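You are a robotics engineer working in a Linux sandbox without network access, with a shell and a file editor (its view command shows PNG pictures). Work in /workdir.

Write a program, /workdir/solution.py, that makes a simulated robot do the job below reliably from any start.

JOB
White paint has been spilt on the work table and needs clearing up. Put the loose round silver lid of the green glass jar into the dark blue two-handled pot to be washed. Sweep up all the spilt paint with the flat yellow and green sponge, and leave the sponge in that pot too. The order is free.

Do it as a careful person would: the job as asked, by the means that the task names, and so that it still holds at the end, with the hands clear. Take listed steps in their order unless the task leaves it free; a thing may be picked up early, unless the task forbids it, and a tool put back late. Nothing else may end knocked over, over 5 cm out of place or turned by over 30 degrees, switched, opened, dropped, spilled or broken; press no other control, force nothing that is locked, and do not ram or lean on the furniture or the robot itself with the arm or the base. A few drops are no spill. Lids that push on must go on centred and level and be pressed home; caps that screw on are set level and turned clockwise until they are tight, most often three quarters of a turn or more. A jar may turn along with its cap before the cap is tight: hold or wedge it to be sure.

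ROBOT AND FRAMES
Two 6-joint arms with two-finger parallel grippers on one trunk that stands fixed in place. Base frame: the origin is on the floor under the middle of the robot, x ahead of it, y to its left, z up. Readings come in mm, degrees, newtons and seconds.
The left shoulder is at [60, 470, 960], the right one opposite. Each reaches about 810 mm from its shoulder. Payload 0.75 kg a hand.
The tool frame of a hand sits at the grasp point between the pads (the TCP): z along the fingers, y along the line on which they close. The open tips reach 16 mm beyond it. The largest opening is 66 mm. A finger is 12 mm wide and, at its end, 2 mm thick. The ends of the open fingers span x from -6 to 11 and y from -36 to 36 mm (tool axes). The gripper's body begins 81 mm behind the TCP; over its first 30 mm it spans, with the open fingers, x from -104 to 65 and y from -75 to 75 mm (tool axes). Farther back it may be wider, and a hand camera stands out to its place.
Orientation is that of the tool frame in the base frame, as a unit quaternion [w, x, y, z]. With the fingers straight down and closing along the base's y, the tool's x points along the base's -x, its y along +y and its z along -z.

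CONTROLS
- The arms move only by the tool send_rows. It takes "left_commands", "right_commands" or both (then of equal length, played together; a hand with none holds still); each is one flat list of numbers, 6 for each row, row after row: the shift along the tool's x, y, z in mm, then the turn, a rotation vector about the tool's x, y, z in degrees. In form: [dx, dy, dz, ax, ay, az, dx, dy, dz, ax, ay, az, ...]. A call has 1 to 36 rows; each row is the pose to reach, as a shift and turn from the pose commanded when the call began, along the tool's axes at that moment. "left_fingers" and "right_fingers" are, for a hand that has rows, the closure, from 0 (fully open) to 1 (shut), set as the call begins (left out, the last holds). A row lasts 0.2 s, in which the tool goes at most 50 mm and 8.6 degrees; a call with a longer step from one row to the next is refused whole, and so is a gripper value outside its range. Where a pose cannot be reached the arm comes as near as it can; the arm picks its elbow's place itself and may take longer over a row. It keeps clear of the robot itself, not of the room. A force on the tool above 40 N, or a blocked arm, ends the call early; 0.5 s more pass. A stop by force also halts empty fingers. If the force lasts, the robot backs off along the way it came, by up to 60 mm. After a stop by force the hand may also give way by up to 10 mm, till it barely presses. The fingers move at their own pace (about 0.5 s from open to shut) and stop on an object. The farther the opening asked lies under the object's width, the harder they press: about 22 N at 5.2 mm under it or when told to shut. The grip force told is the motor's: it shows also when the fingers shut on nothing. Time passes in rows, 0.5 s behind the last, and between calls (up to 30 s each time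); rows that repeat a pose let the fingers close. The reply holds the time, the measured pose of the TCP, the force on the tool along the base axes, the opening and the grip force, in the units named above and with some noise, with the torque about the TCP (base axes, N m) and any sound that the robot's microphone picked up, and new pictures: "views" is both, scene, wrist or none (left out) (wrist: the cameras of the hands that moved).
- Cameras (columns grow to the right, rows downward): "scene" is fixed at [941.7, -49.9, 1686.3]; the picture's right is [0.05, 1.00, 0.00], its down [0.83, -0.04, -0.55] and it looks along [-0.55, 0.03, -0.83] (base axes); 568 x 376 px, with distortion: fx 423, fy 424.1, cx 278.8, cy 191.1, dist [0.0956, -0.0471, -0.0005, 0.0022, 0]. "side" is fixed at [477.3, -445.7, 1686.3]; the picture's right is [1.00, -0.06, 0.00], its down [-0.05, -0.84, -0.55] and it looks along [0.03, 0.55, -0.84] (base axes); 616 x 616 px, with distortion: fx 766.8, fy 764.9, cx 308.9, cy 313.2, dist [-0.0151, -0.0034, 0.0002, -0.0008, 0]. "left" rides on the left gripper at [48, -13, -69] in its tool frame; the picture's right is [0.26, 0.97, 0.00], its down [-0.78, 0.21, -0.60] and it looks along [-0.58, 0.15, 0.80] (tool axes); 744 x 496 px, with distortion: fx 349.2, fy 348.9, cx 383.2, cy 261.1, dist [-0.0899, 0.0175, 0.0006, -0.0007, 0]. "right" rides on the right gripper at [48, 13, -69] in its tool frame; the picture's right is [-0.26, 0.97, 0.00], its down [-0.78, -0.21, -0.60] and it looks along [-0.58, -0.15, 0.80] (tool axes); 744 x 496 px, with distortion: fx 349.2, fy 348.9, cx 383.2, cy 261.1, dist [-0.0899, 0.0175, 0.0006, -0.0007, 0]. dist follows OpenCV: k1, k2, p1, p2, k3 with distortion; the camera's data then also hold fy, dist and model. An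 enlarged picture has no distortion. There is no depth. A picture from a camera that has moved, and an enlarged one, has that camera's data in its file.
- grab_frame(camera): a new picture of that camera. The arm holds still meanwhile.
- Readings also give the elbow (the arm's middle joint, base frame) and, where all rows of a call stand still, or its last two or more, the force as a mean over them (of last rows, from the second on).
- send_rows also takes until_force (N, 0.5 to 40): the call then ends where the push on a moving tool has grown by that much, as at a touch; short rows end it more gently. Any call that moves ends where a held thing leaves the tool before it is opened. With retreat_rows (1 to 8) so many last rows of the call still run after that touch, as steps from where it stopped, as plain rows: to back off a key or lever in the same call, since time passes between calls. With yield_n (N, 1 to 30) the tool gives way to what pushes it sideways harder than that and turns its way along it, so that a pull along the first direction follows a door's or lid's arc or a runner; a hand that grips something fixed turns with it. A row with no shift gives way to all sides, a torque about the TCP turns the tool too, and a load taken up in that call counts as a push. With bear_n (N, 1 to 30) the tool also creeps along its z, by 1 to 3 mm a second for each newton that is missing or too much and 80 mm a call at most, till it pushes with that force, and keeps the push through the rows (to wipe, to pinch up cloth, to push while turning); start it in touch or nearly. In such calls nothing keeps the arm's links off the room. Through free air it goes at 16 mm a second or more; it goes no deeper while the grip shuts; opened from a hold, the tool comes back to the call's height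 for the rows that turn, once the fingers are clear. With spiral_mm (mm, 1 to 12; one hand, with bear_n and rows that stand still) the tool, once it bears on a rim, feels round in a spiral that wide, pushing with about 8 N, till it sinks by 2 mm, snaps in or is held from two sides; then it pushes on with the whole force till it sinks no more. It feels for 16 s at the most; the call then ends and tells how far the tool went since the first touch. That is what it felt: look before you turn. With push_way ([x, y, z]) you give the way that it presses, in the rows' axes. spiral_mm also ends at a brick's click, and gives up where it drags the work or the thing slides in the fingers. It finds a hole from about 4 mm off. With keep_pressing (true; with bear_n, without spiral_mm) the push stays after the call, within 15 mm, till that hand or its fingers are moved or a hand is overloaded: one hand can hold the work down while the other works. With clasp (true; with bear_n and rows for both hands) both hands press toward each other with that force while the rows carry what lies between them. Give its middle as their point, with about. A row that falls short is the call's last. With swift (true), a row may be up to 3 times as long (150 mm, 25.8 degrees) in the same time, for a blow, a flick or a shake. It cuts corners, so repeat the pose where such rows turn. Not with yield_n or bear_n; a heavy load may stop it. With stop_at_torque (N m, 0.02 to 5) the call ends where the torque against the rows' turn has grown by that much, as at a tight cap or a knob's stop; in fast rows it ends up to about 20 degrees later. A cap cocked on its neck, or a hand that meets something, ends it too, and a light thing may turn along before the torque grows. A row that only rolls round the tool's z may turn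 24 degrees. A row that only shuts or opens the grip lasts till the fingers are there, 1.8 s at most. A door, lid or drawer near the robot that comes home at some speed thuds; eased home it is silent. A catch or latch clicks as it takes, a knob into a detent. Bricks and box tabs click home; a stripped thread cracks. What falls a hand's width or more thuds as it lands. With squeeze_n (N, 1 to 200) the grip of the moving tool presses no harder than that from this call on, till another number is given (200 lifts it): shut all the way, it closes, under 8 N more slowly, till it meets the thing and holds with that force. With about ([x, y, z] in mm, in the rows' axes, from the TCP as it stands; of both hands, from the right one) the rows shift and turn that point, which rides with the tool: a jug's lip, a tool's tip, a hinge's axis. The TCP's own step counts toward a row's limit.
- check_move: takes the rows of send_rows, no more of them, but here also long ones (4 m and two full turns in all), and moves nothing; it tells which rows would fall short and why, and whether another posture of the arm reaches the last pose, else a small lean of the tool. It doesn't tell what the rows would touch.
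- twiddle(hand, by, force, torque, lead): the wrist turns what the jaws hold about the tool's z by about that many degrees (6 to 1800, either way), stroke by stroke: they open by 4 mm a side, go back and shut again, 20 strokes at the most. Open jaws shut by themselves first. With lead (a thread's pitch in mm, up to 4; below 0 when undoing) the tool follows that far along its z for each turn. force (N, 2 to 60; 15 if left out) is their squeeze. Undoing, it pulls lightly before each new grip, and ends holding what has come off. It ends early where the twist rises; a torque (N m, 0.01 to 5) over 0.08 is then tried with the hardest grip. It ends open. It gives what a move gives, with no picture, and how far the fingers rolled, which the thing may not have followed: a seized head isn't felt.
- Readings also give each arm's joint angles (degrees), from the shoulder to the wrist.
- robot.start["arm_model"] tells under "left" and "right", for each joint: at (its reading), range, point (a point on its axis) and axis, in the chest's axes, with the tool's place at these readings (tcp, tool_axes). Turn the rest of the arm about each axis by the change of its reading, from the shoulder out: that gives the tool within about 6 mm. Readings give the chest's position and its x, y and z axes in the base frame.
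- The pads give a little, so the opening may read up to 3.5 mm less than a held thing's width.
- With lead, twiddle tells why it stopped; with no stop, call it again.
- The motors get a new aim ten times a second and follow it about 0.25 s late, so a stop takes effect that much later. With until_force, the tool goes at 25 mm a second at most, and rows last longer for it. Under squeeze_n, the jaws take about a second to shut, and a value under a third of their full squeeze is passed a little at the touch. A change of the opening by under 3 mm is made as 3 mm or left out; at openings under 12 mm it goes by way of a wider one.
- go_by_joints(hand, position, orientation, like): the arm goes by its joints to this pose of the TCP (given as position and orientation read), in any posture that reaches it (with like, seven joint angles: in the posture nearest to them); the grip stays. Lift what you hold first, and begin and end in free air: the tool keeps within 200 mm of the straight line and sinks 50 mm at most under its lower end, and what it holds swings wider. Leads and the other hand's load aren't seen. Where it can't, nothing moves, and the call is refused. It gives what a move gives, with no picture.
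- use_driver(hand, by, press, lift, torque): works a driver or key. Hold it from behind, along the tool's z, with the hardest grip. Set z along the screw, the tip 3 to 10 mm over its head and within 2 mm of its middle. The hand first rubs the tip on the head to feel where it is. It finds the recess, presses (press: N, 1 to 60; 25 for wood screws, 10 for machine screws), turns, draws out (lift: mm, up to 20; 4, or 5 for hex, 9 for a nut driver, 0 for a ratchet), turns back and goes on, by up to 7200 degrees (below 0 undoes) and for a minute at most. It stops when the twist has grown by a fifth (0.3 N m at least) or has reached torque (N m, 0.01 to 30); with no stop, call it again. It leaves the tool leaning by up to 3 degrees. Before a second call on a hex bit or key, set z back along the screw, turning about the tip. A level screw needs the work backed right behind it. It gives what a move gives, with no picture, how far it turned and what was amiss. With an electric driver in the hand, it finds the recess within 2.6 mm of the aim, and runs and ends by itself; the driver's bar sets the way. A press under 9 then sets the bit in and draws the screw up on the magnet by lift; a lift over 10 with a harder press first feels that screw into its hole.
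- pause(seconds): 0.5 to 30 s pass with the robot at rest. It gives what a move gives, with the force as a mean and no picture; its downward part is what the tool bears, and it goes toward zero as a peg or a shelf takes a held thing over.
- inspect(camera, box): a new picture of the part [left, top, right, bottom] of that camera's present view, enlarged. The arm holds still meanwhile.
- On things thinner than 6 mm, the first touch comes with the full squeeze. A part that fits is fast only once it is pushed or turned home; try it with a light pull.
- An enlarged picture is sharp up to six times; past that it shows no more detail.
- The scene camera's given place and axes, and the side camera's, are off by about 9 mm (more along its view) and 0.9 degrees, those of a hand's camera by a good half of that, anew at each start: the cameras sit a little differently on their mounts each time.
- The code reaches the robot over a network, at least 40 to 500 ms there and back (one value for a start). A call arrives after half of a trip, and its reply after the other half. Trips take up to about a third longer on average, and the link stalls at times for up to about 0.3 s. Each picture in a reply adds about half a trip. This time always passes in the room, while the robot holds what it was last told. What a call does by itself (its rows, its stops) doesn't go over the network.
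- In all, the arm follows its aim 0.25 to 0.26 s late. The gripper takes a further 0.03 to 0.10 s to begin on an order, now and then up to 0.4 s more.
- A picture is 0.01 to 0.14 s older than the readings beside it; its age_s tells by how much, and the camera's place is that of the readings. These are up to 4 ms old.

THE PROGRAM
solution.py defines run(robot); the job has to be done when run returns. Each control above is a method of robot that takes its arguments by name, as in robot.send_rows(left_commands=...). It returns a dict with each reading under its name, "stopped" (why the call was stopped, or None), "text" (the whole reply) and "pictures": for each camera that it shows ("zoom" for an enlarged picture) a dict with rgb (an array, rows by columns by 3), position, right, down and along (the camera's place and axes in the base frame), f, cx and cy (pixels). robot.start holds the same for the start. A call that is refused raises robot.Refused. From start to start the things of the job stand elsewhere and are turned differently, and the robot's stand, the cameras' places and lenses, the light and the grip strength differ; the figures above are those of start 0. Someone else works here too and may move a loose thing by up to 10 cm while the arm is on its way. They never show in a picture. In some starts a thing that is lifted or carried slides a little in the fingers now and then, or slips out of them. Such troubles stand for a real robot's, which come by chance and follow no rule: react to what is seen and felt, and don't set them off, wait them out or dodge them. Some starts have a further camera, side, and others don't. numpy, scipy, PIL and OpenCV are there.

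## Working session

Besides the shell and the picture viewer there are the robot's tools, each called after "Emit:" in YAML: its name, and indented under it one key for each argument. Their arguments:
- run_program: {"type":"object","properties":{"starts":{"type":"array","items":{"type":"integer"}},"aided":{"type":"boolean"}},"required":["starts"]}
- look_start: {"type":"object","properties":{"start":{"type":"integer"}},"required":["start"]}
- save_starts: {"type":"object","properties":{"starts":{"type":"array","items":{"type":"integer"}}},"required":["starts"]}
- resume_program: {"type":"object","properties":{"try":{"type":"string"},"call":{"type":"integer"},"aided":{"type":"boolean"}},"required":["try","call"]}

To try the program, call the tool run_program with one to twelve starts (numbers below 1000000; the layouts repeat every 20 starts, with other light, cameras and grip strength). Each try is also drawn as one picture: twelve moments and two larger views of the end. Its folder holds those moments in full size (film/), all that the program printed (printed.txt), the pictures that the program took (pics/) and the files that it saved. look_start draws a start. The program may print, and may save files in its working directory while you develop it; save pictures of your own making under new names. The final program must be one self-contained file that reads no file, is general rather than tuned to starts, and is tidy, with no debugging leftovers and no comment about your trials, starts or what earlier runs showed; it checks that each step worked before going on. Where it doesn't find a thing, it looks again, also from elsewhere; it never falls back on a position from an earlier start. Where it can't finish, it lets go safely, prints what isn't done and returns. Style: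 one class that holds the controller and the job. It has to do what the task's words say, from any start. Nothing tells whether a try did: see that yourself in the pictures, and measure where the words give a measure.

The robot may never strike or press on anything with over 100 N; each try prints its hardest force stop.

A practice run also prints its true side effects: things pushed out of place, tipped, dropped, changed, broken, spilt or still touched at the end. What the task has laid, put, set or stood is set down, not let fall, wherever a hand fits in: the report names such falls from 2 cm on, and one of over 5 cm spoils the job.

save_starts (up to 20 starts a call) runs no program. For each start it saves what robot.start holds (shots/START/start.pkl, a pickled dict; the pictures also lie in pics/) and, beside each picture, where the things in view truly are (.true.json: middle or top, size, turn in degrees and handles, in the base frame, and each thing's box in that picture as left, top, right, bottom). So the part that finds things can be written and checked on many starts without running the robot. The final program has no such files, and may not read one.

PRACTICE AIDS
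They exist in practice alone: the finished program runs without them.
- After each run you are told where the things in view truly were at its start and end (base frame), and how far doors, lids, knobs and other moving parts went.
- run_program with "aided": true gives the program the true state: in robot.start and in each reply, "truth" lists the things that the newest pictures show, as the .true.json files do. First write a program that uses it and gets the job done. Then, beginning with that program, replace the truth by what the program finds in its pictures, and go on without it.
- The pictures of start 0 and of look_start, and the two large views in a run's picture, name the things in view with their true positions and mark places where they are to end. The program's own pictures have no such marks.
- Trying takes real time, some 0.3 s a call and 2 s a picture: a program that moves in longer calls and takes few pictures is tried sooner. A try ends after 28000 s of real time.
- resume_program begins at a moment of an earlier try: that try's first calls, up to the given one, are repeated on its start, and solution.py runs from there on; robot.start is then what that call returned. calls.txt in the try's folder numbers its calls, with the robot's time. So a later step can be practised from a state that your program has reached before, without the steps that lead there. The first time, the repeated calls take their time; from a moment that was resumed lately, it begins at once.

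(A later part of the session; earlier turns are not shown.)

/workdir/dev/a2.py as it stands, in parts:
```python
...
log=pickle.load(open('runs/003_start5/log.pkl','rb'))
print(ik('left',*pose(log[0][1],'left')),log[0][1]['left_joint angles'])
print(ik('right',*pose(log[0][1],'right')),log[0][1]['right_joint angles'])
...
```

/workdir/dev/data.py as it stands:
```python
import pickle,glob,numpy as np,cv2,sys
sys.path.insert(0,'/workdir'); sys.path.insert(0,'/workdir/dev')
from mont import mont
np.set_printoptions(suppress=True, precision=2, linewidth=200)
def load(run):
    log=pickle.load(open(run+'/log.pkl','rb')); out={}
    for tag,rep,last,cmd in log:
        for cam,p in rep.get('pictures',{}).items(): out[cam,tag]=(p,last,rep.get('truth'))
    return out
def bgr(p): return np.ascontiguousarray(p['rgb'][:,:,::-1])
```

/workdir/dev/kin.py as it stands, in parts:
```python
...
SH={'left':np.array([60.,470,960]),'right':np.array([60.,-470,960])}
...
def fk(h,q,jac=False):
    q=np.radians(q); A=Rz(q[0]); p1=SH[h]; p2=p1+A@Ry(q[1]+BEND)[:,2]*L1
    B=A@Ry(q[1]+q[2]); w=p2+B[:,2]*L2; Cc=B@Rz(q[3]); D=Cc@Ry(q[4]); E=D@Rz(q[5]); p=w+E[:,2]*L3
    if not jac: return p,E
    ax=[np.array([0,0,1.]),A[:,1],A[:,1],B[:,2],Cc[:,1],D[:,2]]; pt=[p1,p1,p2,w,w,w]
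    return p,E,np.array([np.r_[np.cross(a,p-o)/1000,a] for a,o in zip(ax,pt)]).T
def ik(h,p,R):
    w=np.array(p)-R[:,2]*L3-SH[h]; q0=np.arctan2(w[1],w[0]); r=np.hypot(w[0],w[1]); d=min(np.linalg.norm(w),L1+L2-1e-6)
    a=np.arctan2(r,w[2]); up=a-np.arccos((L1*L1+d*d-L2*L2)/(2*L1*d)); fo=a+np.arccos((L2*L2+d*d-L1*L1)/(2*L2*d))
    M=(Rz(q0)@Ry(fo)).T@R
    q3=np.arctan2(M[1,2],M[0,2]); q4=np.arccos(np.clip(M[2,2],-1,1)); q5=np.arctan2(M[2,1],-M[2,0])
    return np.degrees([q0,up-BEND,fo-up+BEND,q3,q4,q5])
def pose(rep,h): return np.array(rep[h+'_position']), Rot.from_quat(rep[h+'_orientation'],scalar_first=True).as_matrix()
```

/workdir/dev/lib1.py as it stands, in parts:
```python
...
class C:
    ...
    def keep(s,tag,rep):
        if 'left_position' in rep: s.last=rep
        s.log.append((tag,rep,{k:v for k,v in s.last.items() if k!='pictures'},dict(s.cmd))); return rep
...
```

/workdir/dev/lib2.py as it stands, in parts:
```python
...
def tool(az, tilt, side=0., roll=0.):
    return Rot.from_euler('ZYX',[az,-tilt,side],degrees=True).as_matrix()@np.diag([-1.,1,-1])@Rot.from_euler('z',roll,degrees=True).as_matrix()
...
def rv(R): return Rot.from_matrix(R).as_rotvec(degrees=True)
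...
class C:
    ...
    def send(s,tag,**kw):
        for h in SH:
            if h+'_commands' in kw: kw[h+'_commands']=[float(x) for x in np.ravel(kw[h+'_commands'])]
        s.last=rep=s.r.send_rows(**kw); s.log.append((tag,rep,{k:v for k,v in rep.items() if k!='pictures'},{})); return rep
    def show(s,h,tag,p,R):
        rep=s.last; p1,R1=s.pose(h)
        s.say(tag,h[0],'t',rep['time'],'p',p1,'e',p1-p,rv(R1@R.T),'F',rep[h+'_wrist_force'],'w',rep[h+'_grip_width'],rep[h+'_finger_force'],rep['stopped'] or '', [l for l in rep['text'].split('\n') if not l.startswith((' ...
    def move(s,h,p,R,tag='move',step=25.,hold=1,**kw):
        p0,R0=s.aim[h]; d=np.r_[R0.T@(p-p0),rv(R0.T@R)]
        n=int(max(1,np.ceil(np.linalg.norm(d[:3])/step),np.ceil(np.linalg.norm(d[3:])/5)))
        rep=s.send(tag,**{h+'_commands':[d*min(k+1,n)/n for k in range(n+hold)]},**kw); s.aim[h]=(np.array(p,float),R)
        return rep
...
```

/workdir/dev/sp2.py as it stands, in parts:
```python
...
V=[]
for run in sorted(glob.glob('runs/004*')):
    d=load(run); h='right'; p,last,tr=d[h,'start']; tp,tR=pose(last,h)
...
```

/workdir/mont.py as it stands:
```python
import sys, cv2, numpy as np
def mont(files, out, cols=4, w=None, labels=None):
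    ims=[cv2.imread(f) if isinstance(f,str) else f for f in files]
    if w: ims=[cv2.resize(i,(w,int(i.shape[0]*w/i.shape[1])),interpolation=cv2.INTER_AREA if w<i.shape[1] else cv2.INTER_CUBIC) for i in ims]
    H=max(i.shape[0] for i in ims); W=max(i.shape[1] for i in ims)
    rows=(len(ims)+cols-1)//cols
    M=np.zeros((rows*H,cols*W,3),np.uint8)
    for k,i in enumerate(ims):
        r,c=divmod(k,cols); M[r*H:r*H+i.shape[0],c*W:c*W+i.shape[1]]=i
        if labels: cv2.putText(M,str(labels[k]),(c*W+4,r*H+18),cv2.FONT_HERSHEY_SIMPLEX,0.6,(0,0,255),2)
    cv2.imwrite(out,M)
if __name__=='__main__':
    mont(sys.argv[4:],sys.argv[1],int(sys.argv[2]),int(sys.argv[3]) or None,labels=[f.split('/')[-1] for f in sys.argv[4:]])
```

```bash
cd /workdir; for s in 3 13 9; do cut -c1-200 runs/007_start$s/dbg.txt; done; python3 - <<'E'
import sys; sys.path.insert(0,'dev')
from data import *
ims=[];lb=[]
for s in (0,7,13,9,14):
    run=f'runs/007_start{s}'; d=load(run); f=sorted(glob.glob(run+'/d*_down.jpg'))
    ims+=[cv2.imread(f[1]),cv2.imread(f[3]),bgr(d['right','shut'][0]),bgr(d['right','lift'][0])]; lb+=[f'{s} down2',f'{s} down4','shut','lift']
mont(ims,'view/a.png',4,w=450,labels=lb)
E
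```

```text
go r t 2.8 p [ 467.7 -200.8 1119.2] e [-2.3 -0.8 -0.8] [ 0.3  0.7 -0.2] F [-8.5, -4.4, -5.5] w 66.0 0.2  
  fit survey [591.9 -28.6  15.4   4.3  -0.1  -2.5] n 64 good 64 tip in sponge [-163.9 -131.9  224.8] closing [5.6 4.7]
go r t 7.2 p [530.7 -45.8 978.3] e [-1.9 -0.9  1.4] [ 0.3  0.6 -0.1] F [-16.5, -19.2, -3.7] w 66.0 0.1  
  fit far [590.  -29.2  15.6   3.7   0.6  -2. ] n 115 good 114 tip in sponge [-55.3   0.2  87.8] closing [0.3 0. ]
go r t 10.4 p [577.9 -27.3 944.5] e [-0.5  3.1  2.6] [ 0.4 -0.7 -0.1] F [-7.2, -6.1, 1.4] w 66.0 0.1  
  fit mid [585.5 -33.   15.    3.4   0.8  -0.6] n 93 good 93 tip in sponge [ 0.5  7.2 53.5] closing [-0.4 -0.3]
go r t 13.5 p [573.8 -36.1 901.6] e [ -0.1  -2.  -25.3] [-1.7  1.6  0.7] F [3.7, 4.1, -6.0] w 66.0 0.1  
  fit near [587.9 -40.2  14.3 -12.5   0.9  -8.4] n 180 good 120 tip in sponge [-8.   2.8  2.9] closing [ -1.9 -16.2]
go r t 16.9 p [576.9 -40.8 912. ] e [ 0.6  0.2 -1.9] [-0.2  0.2  0.1] F [21.5, 20.6, -1.5] w 66.0 0.0  
  fit near [586.6 -28.2  14.    3.6   0.6   1.6] n 122 good 116 tip in sponge [-5.  -6.  32.2] closing [-0.9 15.2]
shift r t 19.9 p [578.  -39.8 923.1] e [1.1 1.1 8. ] [ 0.7 -0.4 -0.2] F [16.3, 14.6, 0.5] w 66.0 0.0  
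  fit down [586.7 -28.3  13.9   3.7   0.6   1.8] n 118 good 112 tip in sponge [-3.6 -5.1 33.5] closing [-0.9 15.7]
shift r t 23.0 p [577.5 -40.3 919.4] e [-0.5 -0.4  3.1] [ 0.1 -0.1  0. ] F [15.5, 14.0, 1.1] w 66.0 0.0  
  fit down [586.4 -28.   14.1   3.6   0.6   1.6] n 127 good 120 tip in sponge [-4.1 -5.8 29.4] closing [-0.8 15.8]
shift r t 26.1 p [577.4 -40.7 915.3] e [ 0.  -0.3  3.1] [ 0.3 -0.3 -0.1] F [12.9, 12.5, 1.7] w 66.0 0.1  
  fit down [586.5 -28.   14.1   3.6   0.6   1.7] n 132 good 125 tip in sponge [-4.3 -6.1 25.5] closing [-0.8 15.9]
shift r t 29.1 p [578.4 -40.2 916.1] e [1.1 0.6 7.9] [ 0.5 -0.4 -0. ] F [7.3, 6.8, 3.8] w 66.0 0.1  
  fit down [586.4 -27.9  14.1   3.6   0.6   1.5] n 127 good 120 tip in sponge [-3.  -5.8 26. ] closing [-0.8 16.2]
grip r t 32.6 p [577.9 -40.6 914.5] e [0. 0. 0.] [0. 0. 0.] F [5.8, 5.1, 2.6] w 0.0 23.2  
shift r t 35.9 p [577.2 -41.3 938.7] e [ -0.7  -0.8 -25.8] [-1.4  1.6 -0. ] F [0.9, 0.9, -9.0] w 0.0 22.3  
go r t 2.7 p [ 467.4 -202.6 1121.4] e [-2.6 -2.6  1.4] [ 0.2  0.7 -0.3] F [-18.6, -11.9, -12.1] w 66.1 0.0  
  fit survey [670.1 -84.7   5.4   1.8   0.9  -0.9] n 51 good 50 tip in sponge [-211.7  -97.4  228.5] closing [-4.3  2.2]
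go r t 7.3 p [604.3 -92.7 974.8] e [-1.7 -1.9 -0.4] [ 0.4  0.8 -0.3] F [-19.7, -18.2, -2.9] w 66.1 0.1  
  fit far [660.1 -74.8   7.2   0.7   1.4  -4.1] n 57 good 56 tip in sponge [-48.2 -10.9  82.5] closing [ 2.  -0.7]
go r t 10.5 p [645.4 -75.3 940.7] e [-0.6  2.8  0.4] [-0.2 -0.3  0.4] F [-26.8, -22.2, -3.0] w 66.1 0.0  
  fit mid [658.9 -75.3   6.8   0.6   1.3  -4. ] n 80 good 80 tip in sponge [-3.6  1.7 51.6] closing [-0.7 -0.3]
go r t 13.4 p [644.7 -77.7 923. ] e [-0.1  0.8 -2.3] [ 0.2  0.1 -0.1] F [10.1, 10.3, 4.6] w 66.1 0.1  
  fit near [658.8 -75.1   6.9   0.7   1.3  -4.2] n 108 good 107 tip in sponge [-4.7 -1.2 33.2] closing [0.1 0.3]
go r t 16.3 p [645.9 -78.7 919.2] e [ 1.3 -0.3  6.9] [ 0.2 -0.2 -0.3] F [2.5, 3.0, 4.9] w 66.1 0.0  
  fit near [658.8 -75.    7.    0.7   1.2  -4.1] n 113 good 111 tip in sponge [-3.7 -2.2 29.6] closing [0.3 0.2]
shift r t 19.3 p [646.1 -78.9 913.2] e [ 0.2 -0.1  1.4] [0. 0. 0.] F [6.6, 5.4, 6.2] w 66.1 0.0  
  fit down [658.5 -74.7   7.1   0.7   1.3  -3.9] n 107 good 104 tip in sponge [-3.6 -2.4 23.3] closing [0.4 0.2]
shift r t 22.4 p [646.4 -78.8 907.5] e [ 0.6 -0.1  2. ] [ 0.1 -0.3 -0.1] F [5.3, 4.5, 5.9] w 66.1 0.0  
  fit down [658.6 -74.8   7.5   0.7   1.4  -3.8] n 120 good 117 tip in sponge [-3.5 -2.5 17.7] closing [0.7 0.2]
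shift r t 25.4 p [646.8 -78.4 902.1] e [0.8 0.5 2.2] [ 0.3 -0.2 -0. ] F [3.9, 2.5, 6.3] w 66.1 0.0  
  fit down [658.5 -73.3   7.3   2.3   1.6  -4.7] n 130 good 120 tip in sponge [-2.9 -3.1 11.5] closing [0.7 1.9]
shift r t 28.4 p [646.8 -77.8 896.1] e [0.2 0.5 2.4] [ 0.3 -0.1 -0. ] F [4.6, 4.9, 7.1] w 66.1 0.1  
  fit down [658.1 -71.9   7.4   4.7   1.8  -5.5] n 124 good 110 tip in sponge [-2.5 -3.5  5.6] closing [0.8 4.6]
grip r t 32.6 p [650.2 -82.3 894.5] e [0. 0. 0.] [0. 0. 0.] F [8.0, 4.9, 7.0] w 5.8 14.6  
shift r t 35.9 p [645.6 -81.8 915.4] e [ -4.1   1.5 -28.9] [-1.   2.3  0.6] F [-12.8, -11.6, -5.2] w 3.4 32.6  
go r t 2.6 p [ 466.3 -203.5 1122.8] e [-3.7 -3.5  2.8] [ 0.7  0.3 -0.2] F [-12.1, -7.0, -5.6] w 66.0 0.0  
  fit survey [651.  -88.7  -3.5  -0.9  -1.4  -1.2] n 54 good 54 tip in sponge [-175.7 -125.6  229.4] closing [-13.2  -0.4]
go r t 6.3 p [584.6 -86.3 976.6] e [-2.1 -1.5  1.3] [ 0.3  0.6 -0.3] F [-16.9, -18.0, -1.3] w 66.0 0.1  
  fit far [644.  -85.2  -3.7  -1.5  -1.   -0.2] n 81 good 80 tip in sponge [-49.9  -4.9  88.4] closing [ 0.1 -0.3]
go r t 8.8 p [629.2 -78.6 939.8] e [-0.6  2.6 -0.5] [ 0.4 -0.1  0.3] F [-23.8, -21.5, -1.7] w 66.0 0.0  
  fit mid [643.3 -84.   -3.7  -1.7  -1.1   0.2] n 97 good 96 tip in sponge [-4.8  4.5 51. ] closing [-0.3  0.2]
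go r t 11.0 p [630.1 -80.2 926.2] e [ 1.  -0.1  0.9] [ 0.1 -0.1  0.1] F [-14.6, -14.7, 0.7] w 66.0 0.0  
  fit near [643.  -84.2  -3.7  -1.7  -0.9   0. ] n 131 good 130 tip in sponge [-4.   2.  36.2] closing [ 0.1 -0.1]
go r t 13.1 p [631.  -80.  913.1] e [2.2 0.3 0.9] [-0.  -0.1 -0.1] F [3.9, 4.0, 5.7] w 66.0 0.1  
  fit near [642.8 -84.1  -3.7  -1.6  -0.7   0.2] n 156 good 154 tip in sponge [-2.8  3.3 23.6] closing [ 0.1 -0. ]
shift r t 15.5 p [631.  -80.  907.8] e [0.1 0.  1.9] [-0.   0.   0.1] F [-11.3, -10.4, 2.8] w 66.0 0.1  
  fit down [643.3 -84.1  -3.7  -1.7  -0.6   0.2] n 163 good 154 tip in sponge [-3.2  3.3 18.4] closing [-0.  -0.1]
shift r t 17.8 p [631.8 -79.2 904.4] e [0.8 0.8 3.7] [ 0.1 -0.3  0. ] F [1.1, 1.0, 6.6] w 66.0 0.1  
  fit down [643.2 -84.   -3.6  -1.7  -0.7  -0.1] n 170 good 145 tip in sponge [-2.2  4.1 14.5] closing [ 0.1 -0. ]
shift r t 20.1 p [632.4 -79.3 899.3] e [ 0.6 -0.1  2.6] [-0.  -0.3  0. ] F [2.0, 1.2, 6.7] w 66.0 0.0  
  fit down [643.4 -84.6  -3.1  -2.8  -0.7  -0.3] n 163 good 131 tip in sponge [-1.7  4.3  9.7] closing [ 0.6 -1. ]
shift r t 22.4 p [633.3 -78.9 897.3] e [0.9 0.5 5.5] [ 0.3 -0.4 -0.1] F [-7.1, -5.9, 8.6] w 66.0 0.2  
  fit down [643.3 -84.5  -2.9  -2.8  -0.8  -0.6] n 164 good 126 tip in sponge [-0.6  5.   7.9] closing [ 0.8 -0.6]
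grip r t 29.6 p [632.6 -74.8 898.8] e [0. 0. 0.] [0. 0. 0.] F [-6.7, -4.8, 7.1] w 6.1 9.6  
shift r t 32.2 p [628.5 -79.3 915.1] e [ -4.1  -4.6 -33.6] [-1.8  2.3 -0.4] F [-8.7, -8.6, -5.9] w 2.0 31.0  
```

View /workdir/view/a.png

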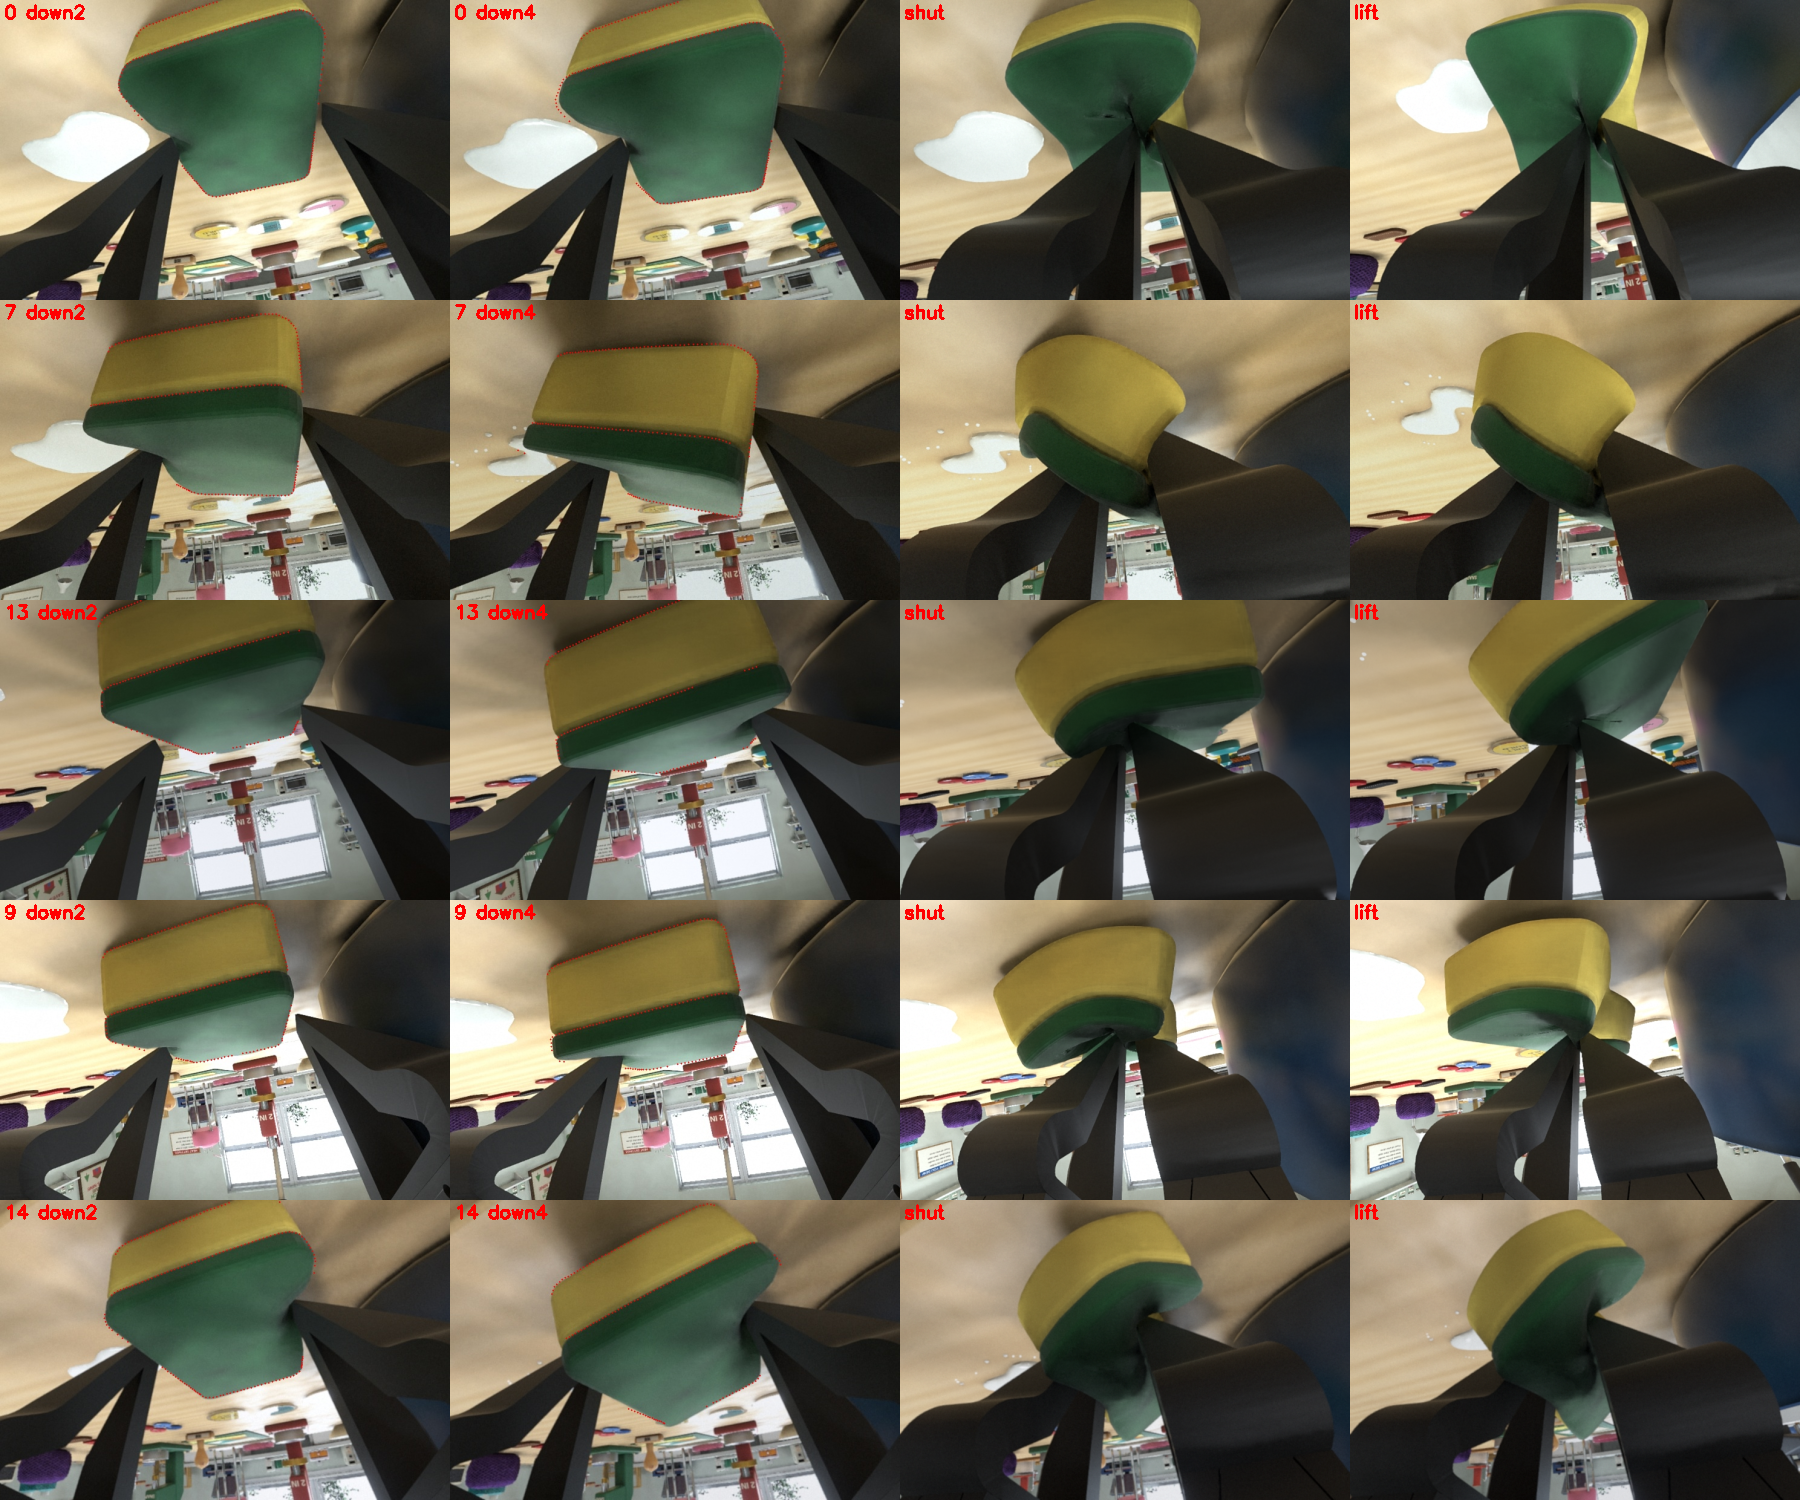

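```bash
cd /workdir; cat > dev/a3.py <<'E'
import sys; sys.path.insert(0,'dev')
from data import *
from kin import *
rows={'left':[],'right':[]}
for ri,run in enumerate(sorted(glob.glob('runs/004*'))):
    log=pickle.load(open(run+'/log.pkl','rb')); prev={}
    for tag,rep,last,cmd in log:
        if 'left_position' not in rep: continue
        for h in rows:
            q=ik(h,*pose(rep,h)); qr=np.delete(rep[h+'_joint angles'],2)
            if h=='left': qr=qr*[-1,1,1,-1,1,-1]
            qc=ik(h,*cmd[h]); J=fk(h,qr,True)[2]; tau=J.T@np.r_[rep[h+'_wrist_force'],rep[h+'_torque']]
            if h in prev and np.abs(qc-prev[h][1]).max()>.01: rows[h].append(np.r_[ri,qr,qc-qr,tau,qr-prev[h][0],q-qr])
            prev[h]=(qr,qc)
import matplotlib; matplotlib.use('Agg'); import matplotlib.pyplot as plt
fig,ax=plt.subplots(4,6,figsize=(20,13))
for k,h in enumerate(rows):
    A=np.array(rows[h]); print(h,len(A),'ik-read',A[:,25:].mean(0),A[:,25:].std(0))
    for j in range(6):
        ax[2*k,j].scatter(A[:,13+j],A[:,7+j],c=A[:,0],s=8,cmap='tab10'); ax[2*k,j].set_title(f'{h} j{j} cmd-q vs tau'); ax[2*k,j].grid()
        ax[2*k+1,j].scatter(np.arcsinh(A[:,19+j]*2),A[:,13+j],c=A[:,0],s=8,cmap='tab10'); ax[2*k+1,j].set_title('tau vs asinh(2dq)'); ax[2*k+1,j].grid()
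plt.tight_layout(); plt.savefig('view/a.png',dpi=90)
E
python3 dev/a3.py
```

```text
Traceback (most recent call last):
  File "/workdir/dev/a3.py", line 15, in <module>
    import matplotlib; matplotlib.use('Agg'); import matplotlib.pyplot as plt
    ^^^^^^^^^^^^^^^^^
ModuleNotFoundError: No module named 'matplotlib'
```

```bash
cd /workdir; cat > dev/plot.py <<'E'
import numpy as np,cv2
COL=[(200,60,30),(30,130,255),(40,160,40),(40,40,210),(180,80,150),(70,80,140),(200,120,220),(120,120,120),(30,190,190),(200,190,20)]
def scat(x,y,c=None,title='',W=320,H=260):
    im=np.full((H,W,3),255,np.uint8); x=np.asarray(x,float);y=np.asarray(y,float); c=np.zeros(len(x),int) if c is None else np.asarray(c).astype(int)
    x0,x1,y0,y1=min(x.min(),0),max(x.max(),0),min(y.min(),0),max(y.max(),0)
    f=lambda a,b:(int(10+(a-x0)/(x1-x0+1e-9)*(W-20)),int(H-20-(b-y0)/(y1-y0+1e-9)*(H-45)))
    cv2.line(im,f(x0,0),f(x1,0),(180,)*3); cv2.line(im,f(0,y0),f(0,y1),(180,)*3)
    for a,b,k in zip(x,y,c): cv2.circle(im,f(a,b),2,COL[k%10],-1)
    cv2.putText(im,title,(4,14),0,.45,(0,0,0)); cv2.putText(im,'x %.2f..%.2f y %.2f..%.2f'%(x0,x1,y0,y1),(4,H-4),0,.45,(0,0,0))
    cv2.rectangle(im,(0,0),(W-1,H-1),(0,0,0)); return im
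def grid(ims,cols,out='/workdir/view/a.png'):
    ims=list(ims)+[np.full_like(ims[0],255)]*(-len(ims)%cols)
    cv2.imwrite(out,np.vstack([np.hstack(ims[i:i+cols]) for i in range(0,len(ims),cols)]))
E
python3 - <<'E'
s=open('/workdir/dev/a3.py').read(); s=s[:s.index('import matplotlib')]+'''from plot import *
ims=[]
for k,h in enumerate(rows):
    A=np.array(rows[h]); print(h,len(A),'ik-read',A[:,25:].mean(0),A[:,25:].std(0))
    ims+=[scat(A[:,13+j],A[:,7+j],A[:,0],f'{h} j{j} cmd-q vs tau') for j in range(6)]
    ims+=[scat(np.arcsinh(A[:,19+j]*2),A[:,13+j],A[:,0],'tau vs asinh(2dq)') for j in range(6)]
grid(ims,6)
'''
open('/workdir/dev/a3.py','w').write(s)
E
python3 dev/a3.py
```

```text
left 88 ik-read [ 0.   -0.13  0.17  0.   -0.09 -0.05] [0.04 0.06 0.14 0.06 0.11 0.07]
right 72 ik-read [ 0.   -0.11  0.16 -0.03 -0.08  0.06] [0.04 0.06 0.11 0.06 0.1  0.07]
```

View /workdir/view/a.png

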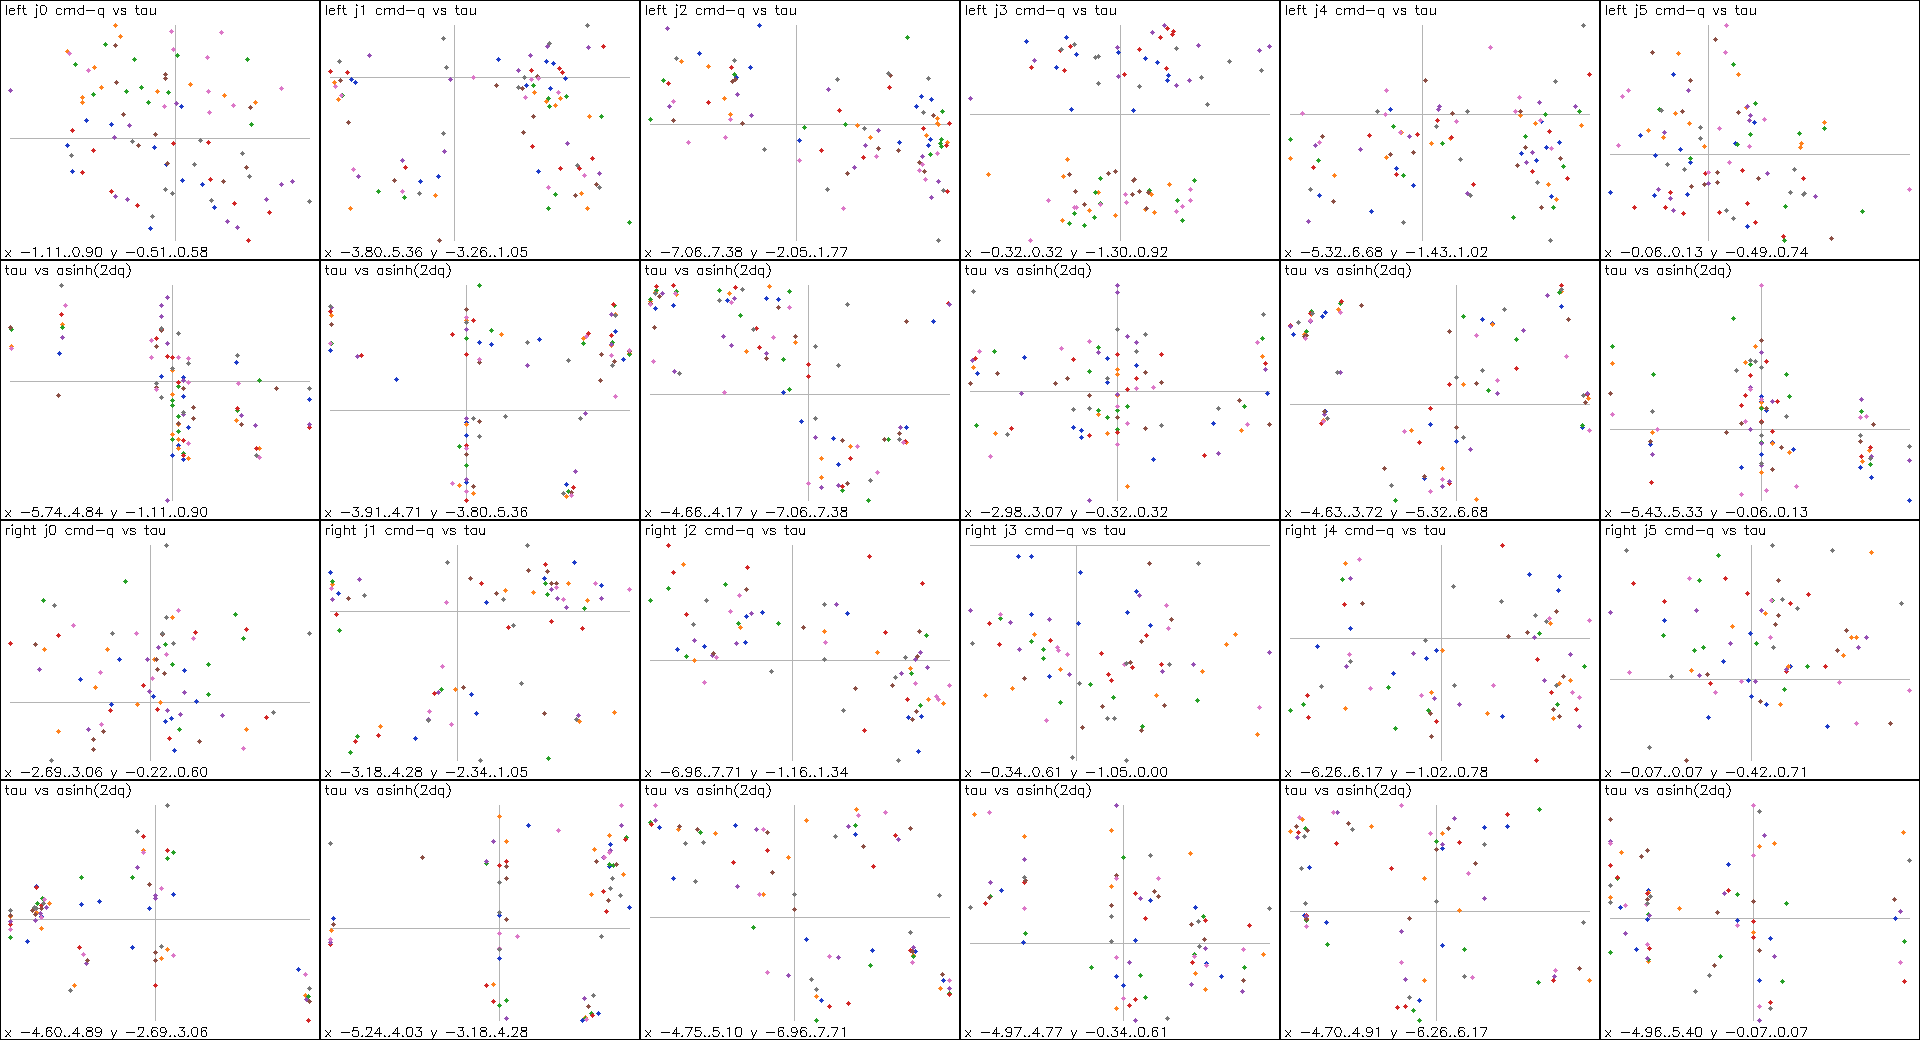

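```bash
cd /workdir; python3 - <<'E'
s=open('/workdir/dev/a3.py').read()
s=s.replace("tau=J.T@np.r_[rep[h+'_wrist_force'],rep[h+'_torque']]","F=np.array(rep[h+'_wrist_force']); tau=J.T@np.r_[F,np.cross(-fk(h,qr)[1][:,2]*.2,F)+rep[h+'_torque']]").replace("qr=qr*[-1,1,1,-1,1,-1]","qr=qr*[-1,1,1,-1,1,-1]\n            qr=qr+[0,-.12,.16,0,-.08,0]")
open('/workdir/dev/a3.py','w').write(s)
E
python3 dev/a3.py
```

```text
left 88 ik-read [ 0.   -0.01  0.01  0.   -0.01 -0.05] [0.04 0.06 0.14 0.06 0.11 0.07]
right 72 ik-read [ 0.    0.01  0.   -0.03  0.    0.06] [0.04 0.06 0.11 0.06 0.1  0.07]
```

View /workdir/view/a.png

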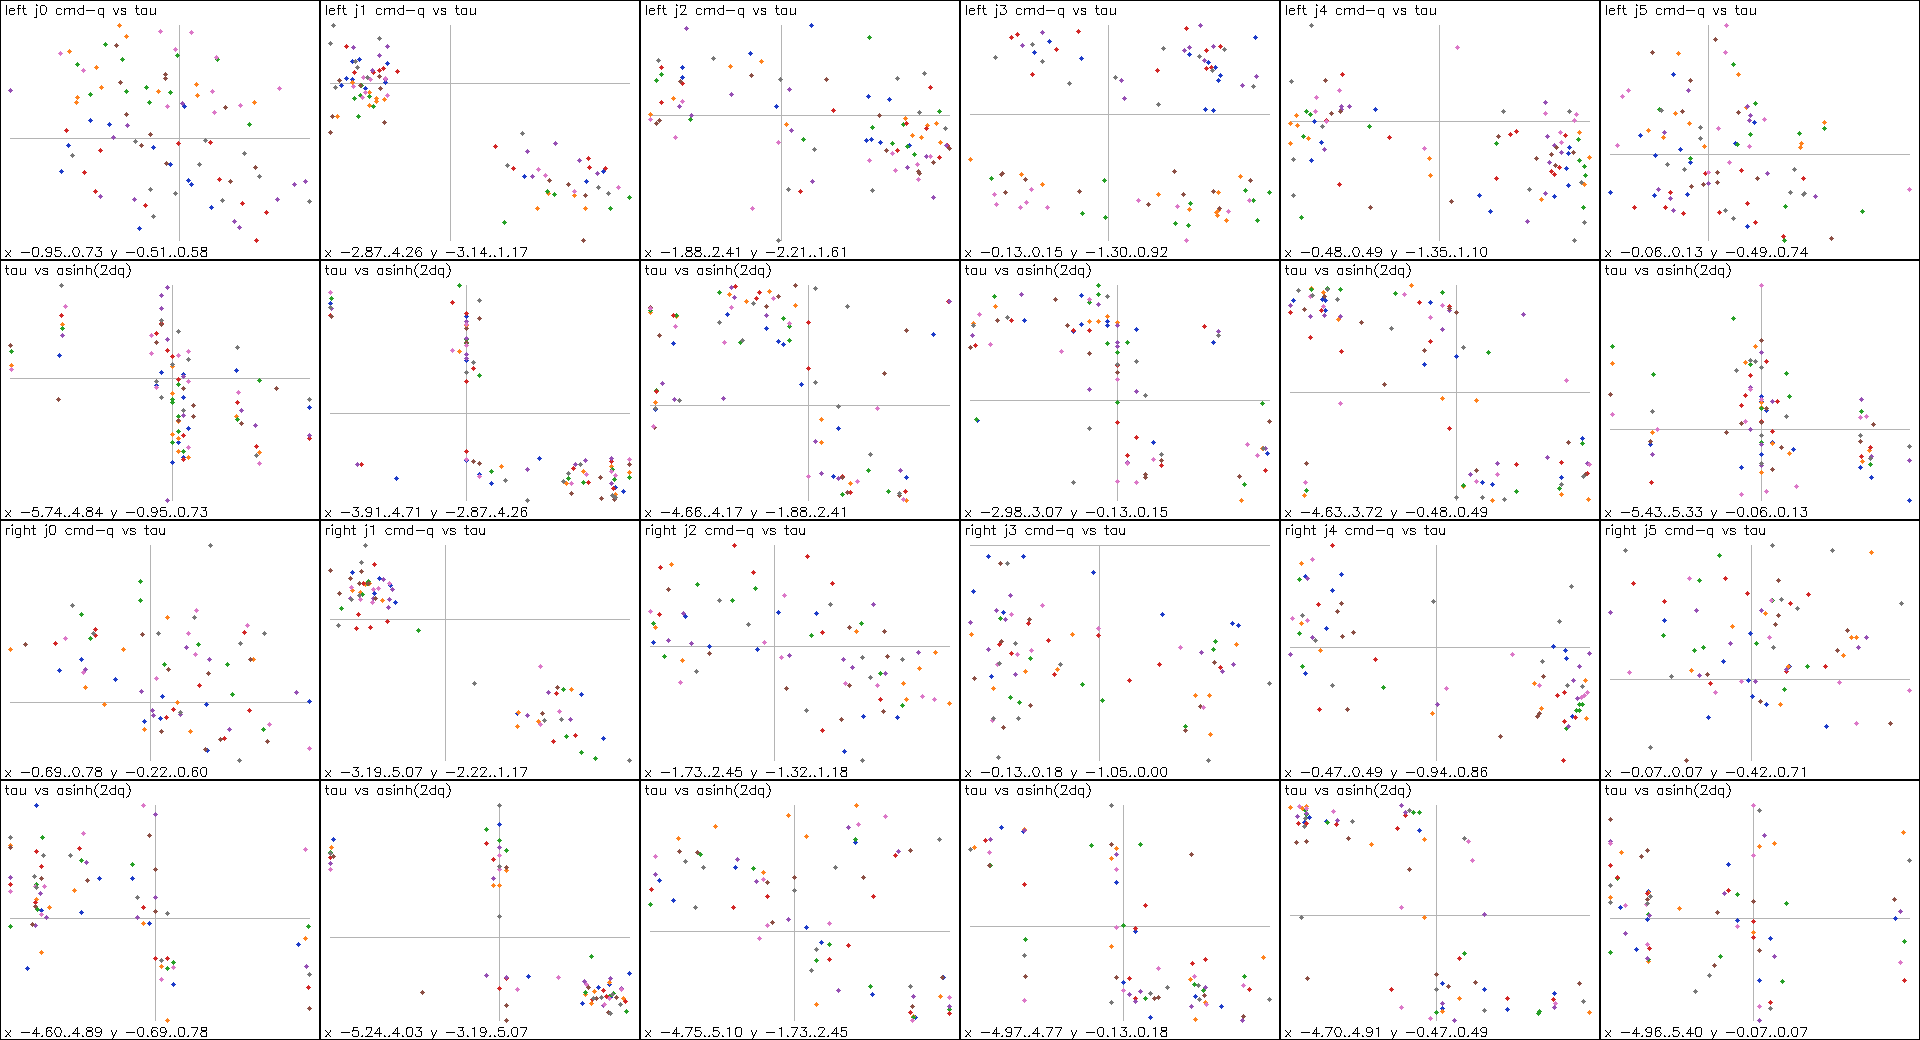

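```bash
cd /workdir; cat > dev/e7.py <<'E'
def run(robot):
    c=C(robot); out=[]; rng=np.random.default_rng(int(robot.start['pictures']['scene']['rgb'].sum()))
    for h,p,R in (('right',[560,-190,1040],tool(10,32)),('left',[600,200,1060],tool(-25,35))):
        c.move(h,np.array(p,float),R); q0=ik(h,p,R); q=q0.copy()
        for k in range(45):
            d=rng.uniform(-1,1,6)*[1.5,3,3,2,2.5,2]; new=np.where(rng.random(6)<.35,q,q0+d); n=int(rng.choice([2,5]))
            rows=[np.r_[c.aim[h][1].T@(pk-c.aim[h][0]),rv(c.aim[h][1].T@Rk)] for pk,Rk in (fk(h,q+(new-q)*min(i+1,n)/n) for i in range(n+1))]
            rep=c.send('m',**{h+'_commands':rows}); q=new; c.aim[h]=fk(h,q); out.append((h,n,q,rep))
        c.move(h,*pose(robot.start,h))
    pickle.dump(out,open('id.pkl','wb'))
E
cat dev/kin.py dev/vis0.py dev/lib2.py dev/e7.py > solution.py
```

```text
(no output)
```

Emit:
run_program:
  starts: [0,3,7]
  aided: true

```text
start 0: the program ran to its end; ended at 165 s after 94 calls; force stops 0; side effects: none; picture: runs/008_start0/film.png
truly, at the start (base frame, mm): jar lid middle [590.0, 180.0, 867.0], turned 90.0 degrees; enamel dye pot middle [611.0, 17.0, 910.0], turned 174.0 degrees; sponge middle [600.0, -140.0, 876.0]
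truly, at the end (base frame, mm): jar lid middle [590.0, 180.0, 867.0], turned 90.0 degrees; enamel dye pot middle [611.0, 17.0, 910.0], turned 174.0 degrees; sponge middle [600.0, -140.0, 876.0]
truly, parts that move: hole punch lever turns from 0 (shut) to 43 (open) degrees: -0 at the start, -0 to -0 on the way, -0 at the end; hole punch ram slides from 0 (shut) to 42 (open) mm: -0 at the start, -0 to -0 on the way, -0 at the end

start 3: the program ran to its end; ended at 174 s after 94 calls; force stops 0; side effects: none; picture: runs/008_start3/film.png
truly, at the start (base frame, mm): jar lid middle [590.0, 280.0, 867.0], turned 90.0 degrees; enamel dye pot middle [655.0, 120.0, 910.0], turned -180.0 degrees; sponge middle [586.0, -32.0, 876.0]
truly, at the end (base frame, mm): jar lid middle [590.0, 280.0, 867.0], turned 90.0 degrees; enamel dye pot middle [655.0, 120.0, 910.0], turned -180.0 degrees; sponge middle [586.0, -32.0, 876.0]

start 7: the program ran to its end; ended at 151 s after 94 calls; force stops 0; side effects: none; picture: runs/008_start7/film.png
truly, at the start (base frame, mm): jar lid middle [590.0, 230.0, 867.0], turned 90.0 degrees; enamel dye pot middle [682.0, 67.0, 910.0], turned -178.0 degrees; sponge middle [600.0, -90.0, 876.0]
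truly, at the end (base frame, mm): jar lid middle [590.0, 230.0, 867.0], turned 90.0 degrees; enamel dye pot middle [682.0, 67.0, 910.0], turned -178.0 degrees; sponge middle [600.0, -90.0, 876.0]
truly, parts that move: hole punch lever turns from 0 (shut) to 43 (open) degrees: -0 at the start, -0 to -0 on the way, -0 at the end
```

```bash
cd /workdir; cat > dev/a4.py <<'E'
import sys; sys.path.insert(0,'dev')
from data import *
from kin import *
from plot import *
rows=[]
for ri,run in enumerate(sorted(glob.glob('runs/008*'))):
    log=pickle.load(open(run+'/id.pkl','rb'))
    for hi,h in enumerate(SH):
        A=[]; prev=None
        for hh,n,qc,rep in log:
            if hh!=h: continue
            qr=np.delete(rep[h+'_joint angles'],2)*([-1,1,1,-1,1,-1] if h=='left' else 1)
            _,R,J=fk(h,qr,True); F=np.array(rep[h+'_wrist_force']); tau=J.T@np.r_[F,np.cross(-R[:,2]*.2,F)+rep[h+'_torque']]
            if prev is not None: A.append(np.r_[ri*2+hi,qc-qr,tau,qr-prev[0],qc-prev[1],n])
            prev=qr,qc
        A=np.array(A); out=[]
        for j in range(6):
            k,b=np.polyfit(A[:,7+j],A[:,1+j],1); out.append('%5.2f %5.2f (%.2f)'%(k,b,np.std(A[:,1+j]-k*A[:,7+j]-b))); A[:,1+j]-=b
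        print(run[-7:],h[0],' | '.join(out)); rows.append(A)
A=np.vstack(rows)
ims=[scat(A[:,7+j],A[:,1+j],A[:,0],f'j{j} cmd-q vs tau') for j in range(6)]
ims+=[scat(A[:,13+j],A[:,1+j],A[:,0],'cmd-q vs dq') for j in range(6)]
ims+=[scat(A[:,13+j],A[:,1+j],A[:,25],'cmd-q vs dq, by n') for j in range(6)]
ims+=[scat(A[:,19+j],A[:,13+j],A[:,0],'dq vs dcmd') for j in range(6)]
grid(ims,6)
E
python3 dev/a4.py
```

```text
_start0 l -0.18 -0.29 (0.10) | -0.38 -0.53 (0.16) | -0.14  0.19 (0.23) | -0.71  0.77 (0.18) | -0.35 -0.29 (0.24) | -0.21 -0.30 (0.16)
_start0 r -0.19  0.19 (0.10) | -0.38 -0.43 (0.17) | -0.19  0.14 (0.23) | -1.02 -0.48 (0.16) | -0.25 -0.13 (0.21) | -0.57  0.18 (0.17)
_start3 l -0.19  0.19 (0.13) | -0.37 -1.29 (0.19) | -0.15  0.12 (0.26) | -1.17 -0.83 (0.20) | -0.29 -0.37 (0.23) | -0.51  0.15 (0.24)
_start3 r -0.22  0.22 (0.11) | -0.40 -0.21 (0.20) | -0.17 -0.10 (0.32) | -0.72 -0.77 (0.17) | -0.18 -0.04 (0.25) | -1.75  0.28 (0.20)
_start7 l -0.09  0.35 (0.10) | -0.39 -1.11 (0.17) | -0.19 -0.01 (0.25) | -1.17 -0.95 (0.19) | -0.41 -0.24 (0.22) | -2.23  0.20 (0.25)
_start7 r -0.10  0.26 (0.11) | -0.39 -0.38 (0.13) | -0.18 -0.04 (0.24) | -1.12 -0.76 (0.17) | -0.33 -0.05 (0.25) | -0.37  0.34 (0.18)
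```

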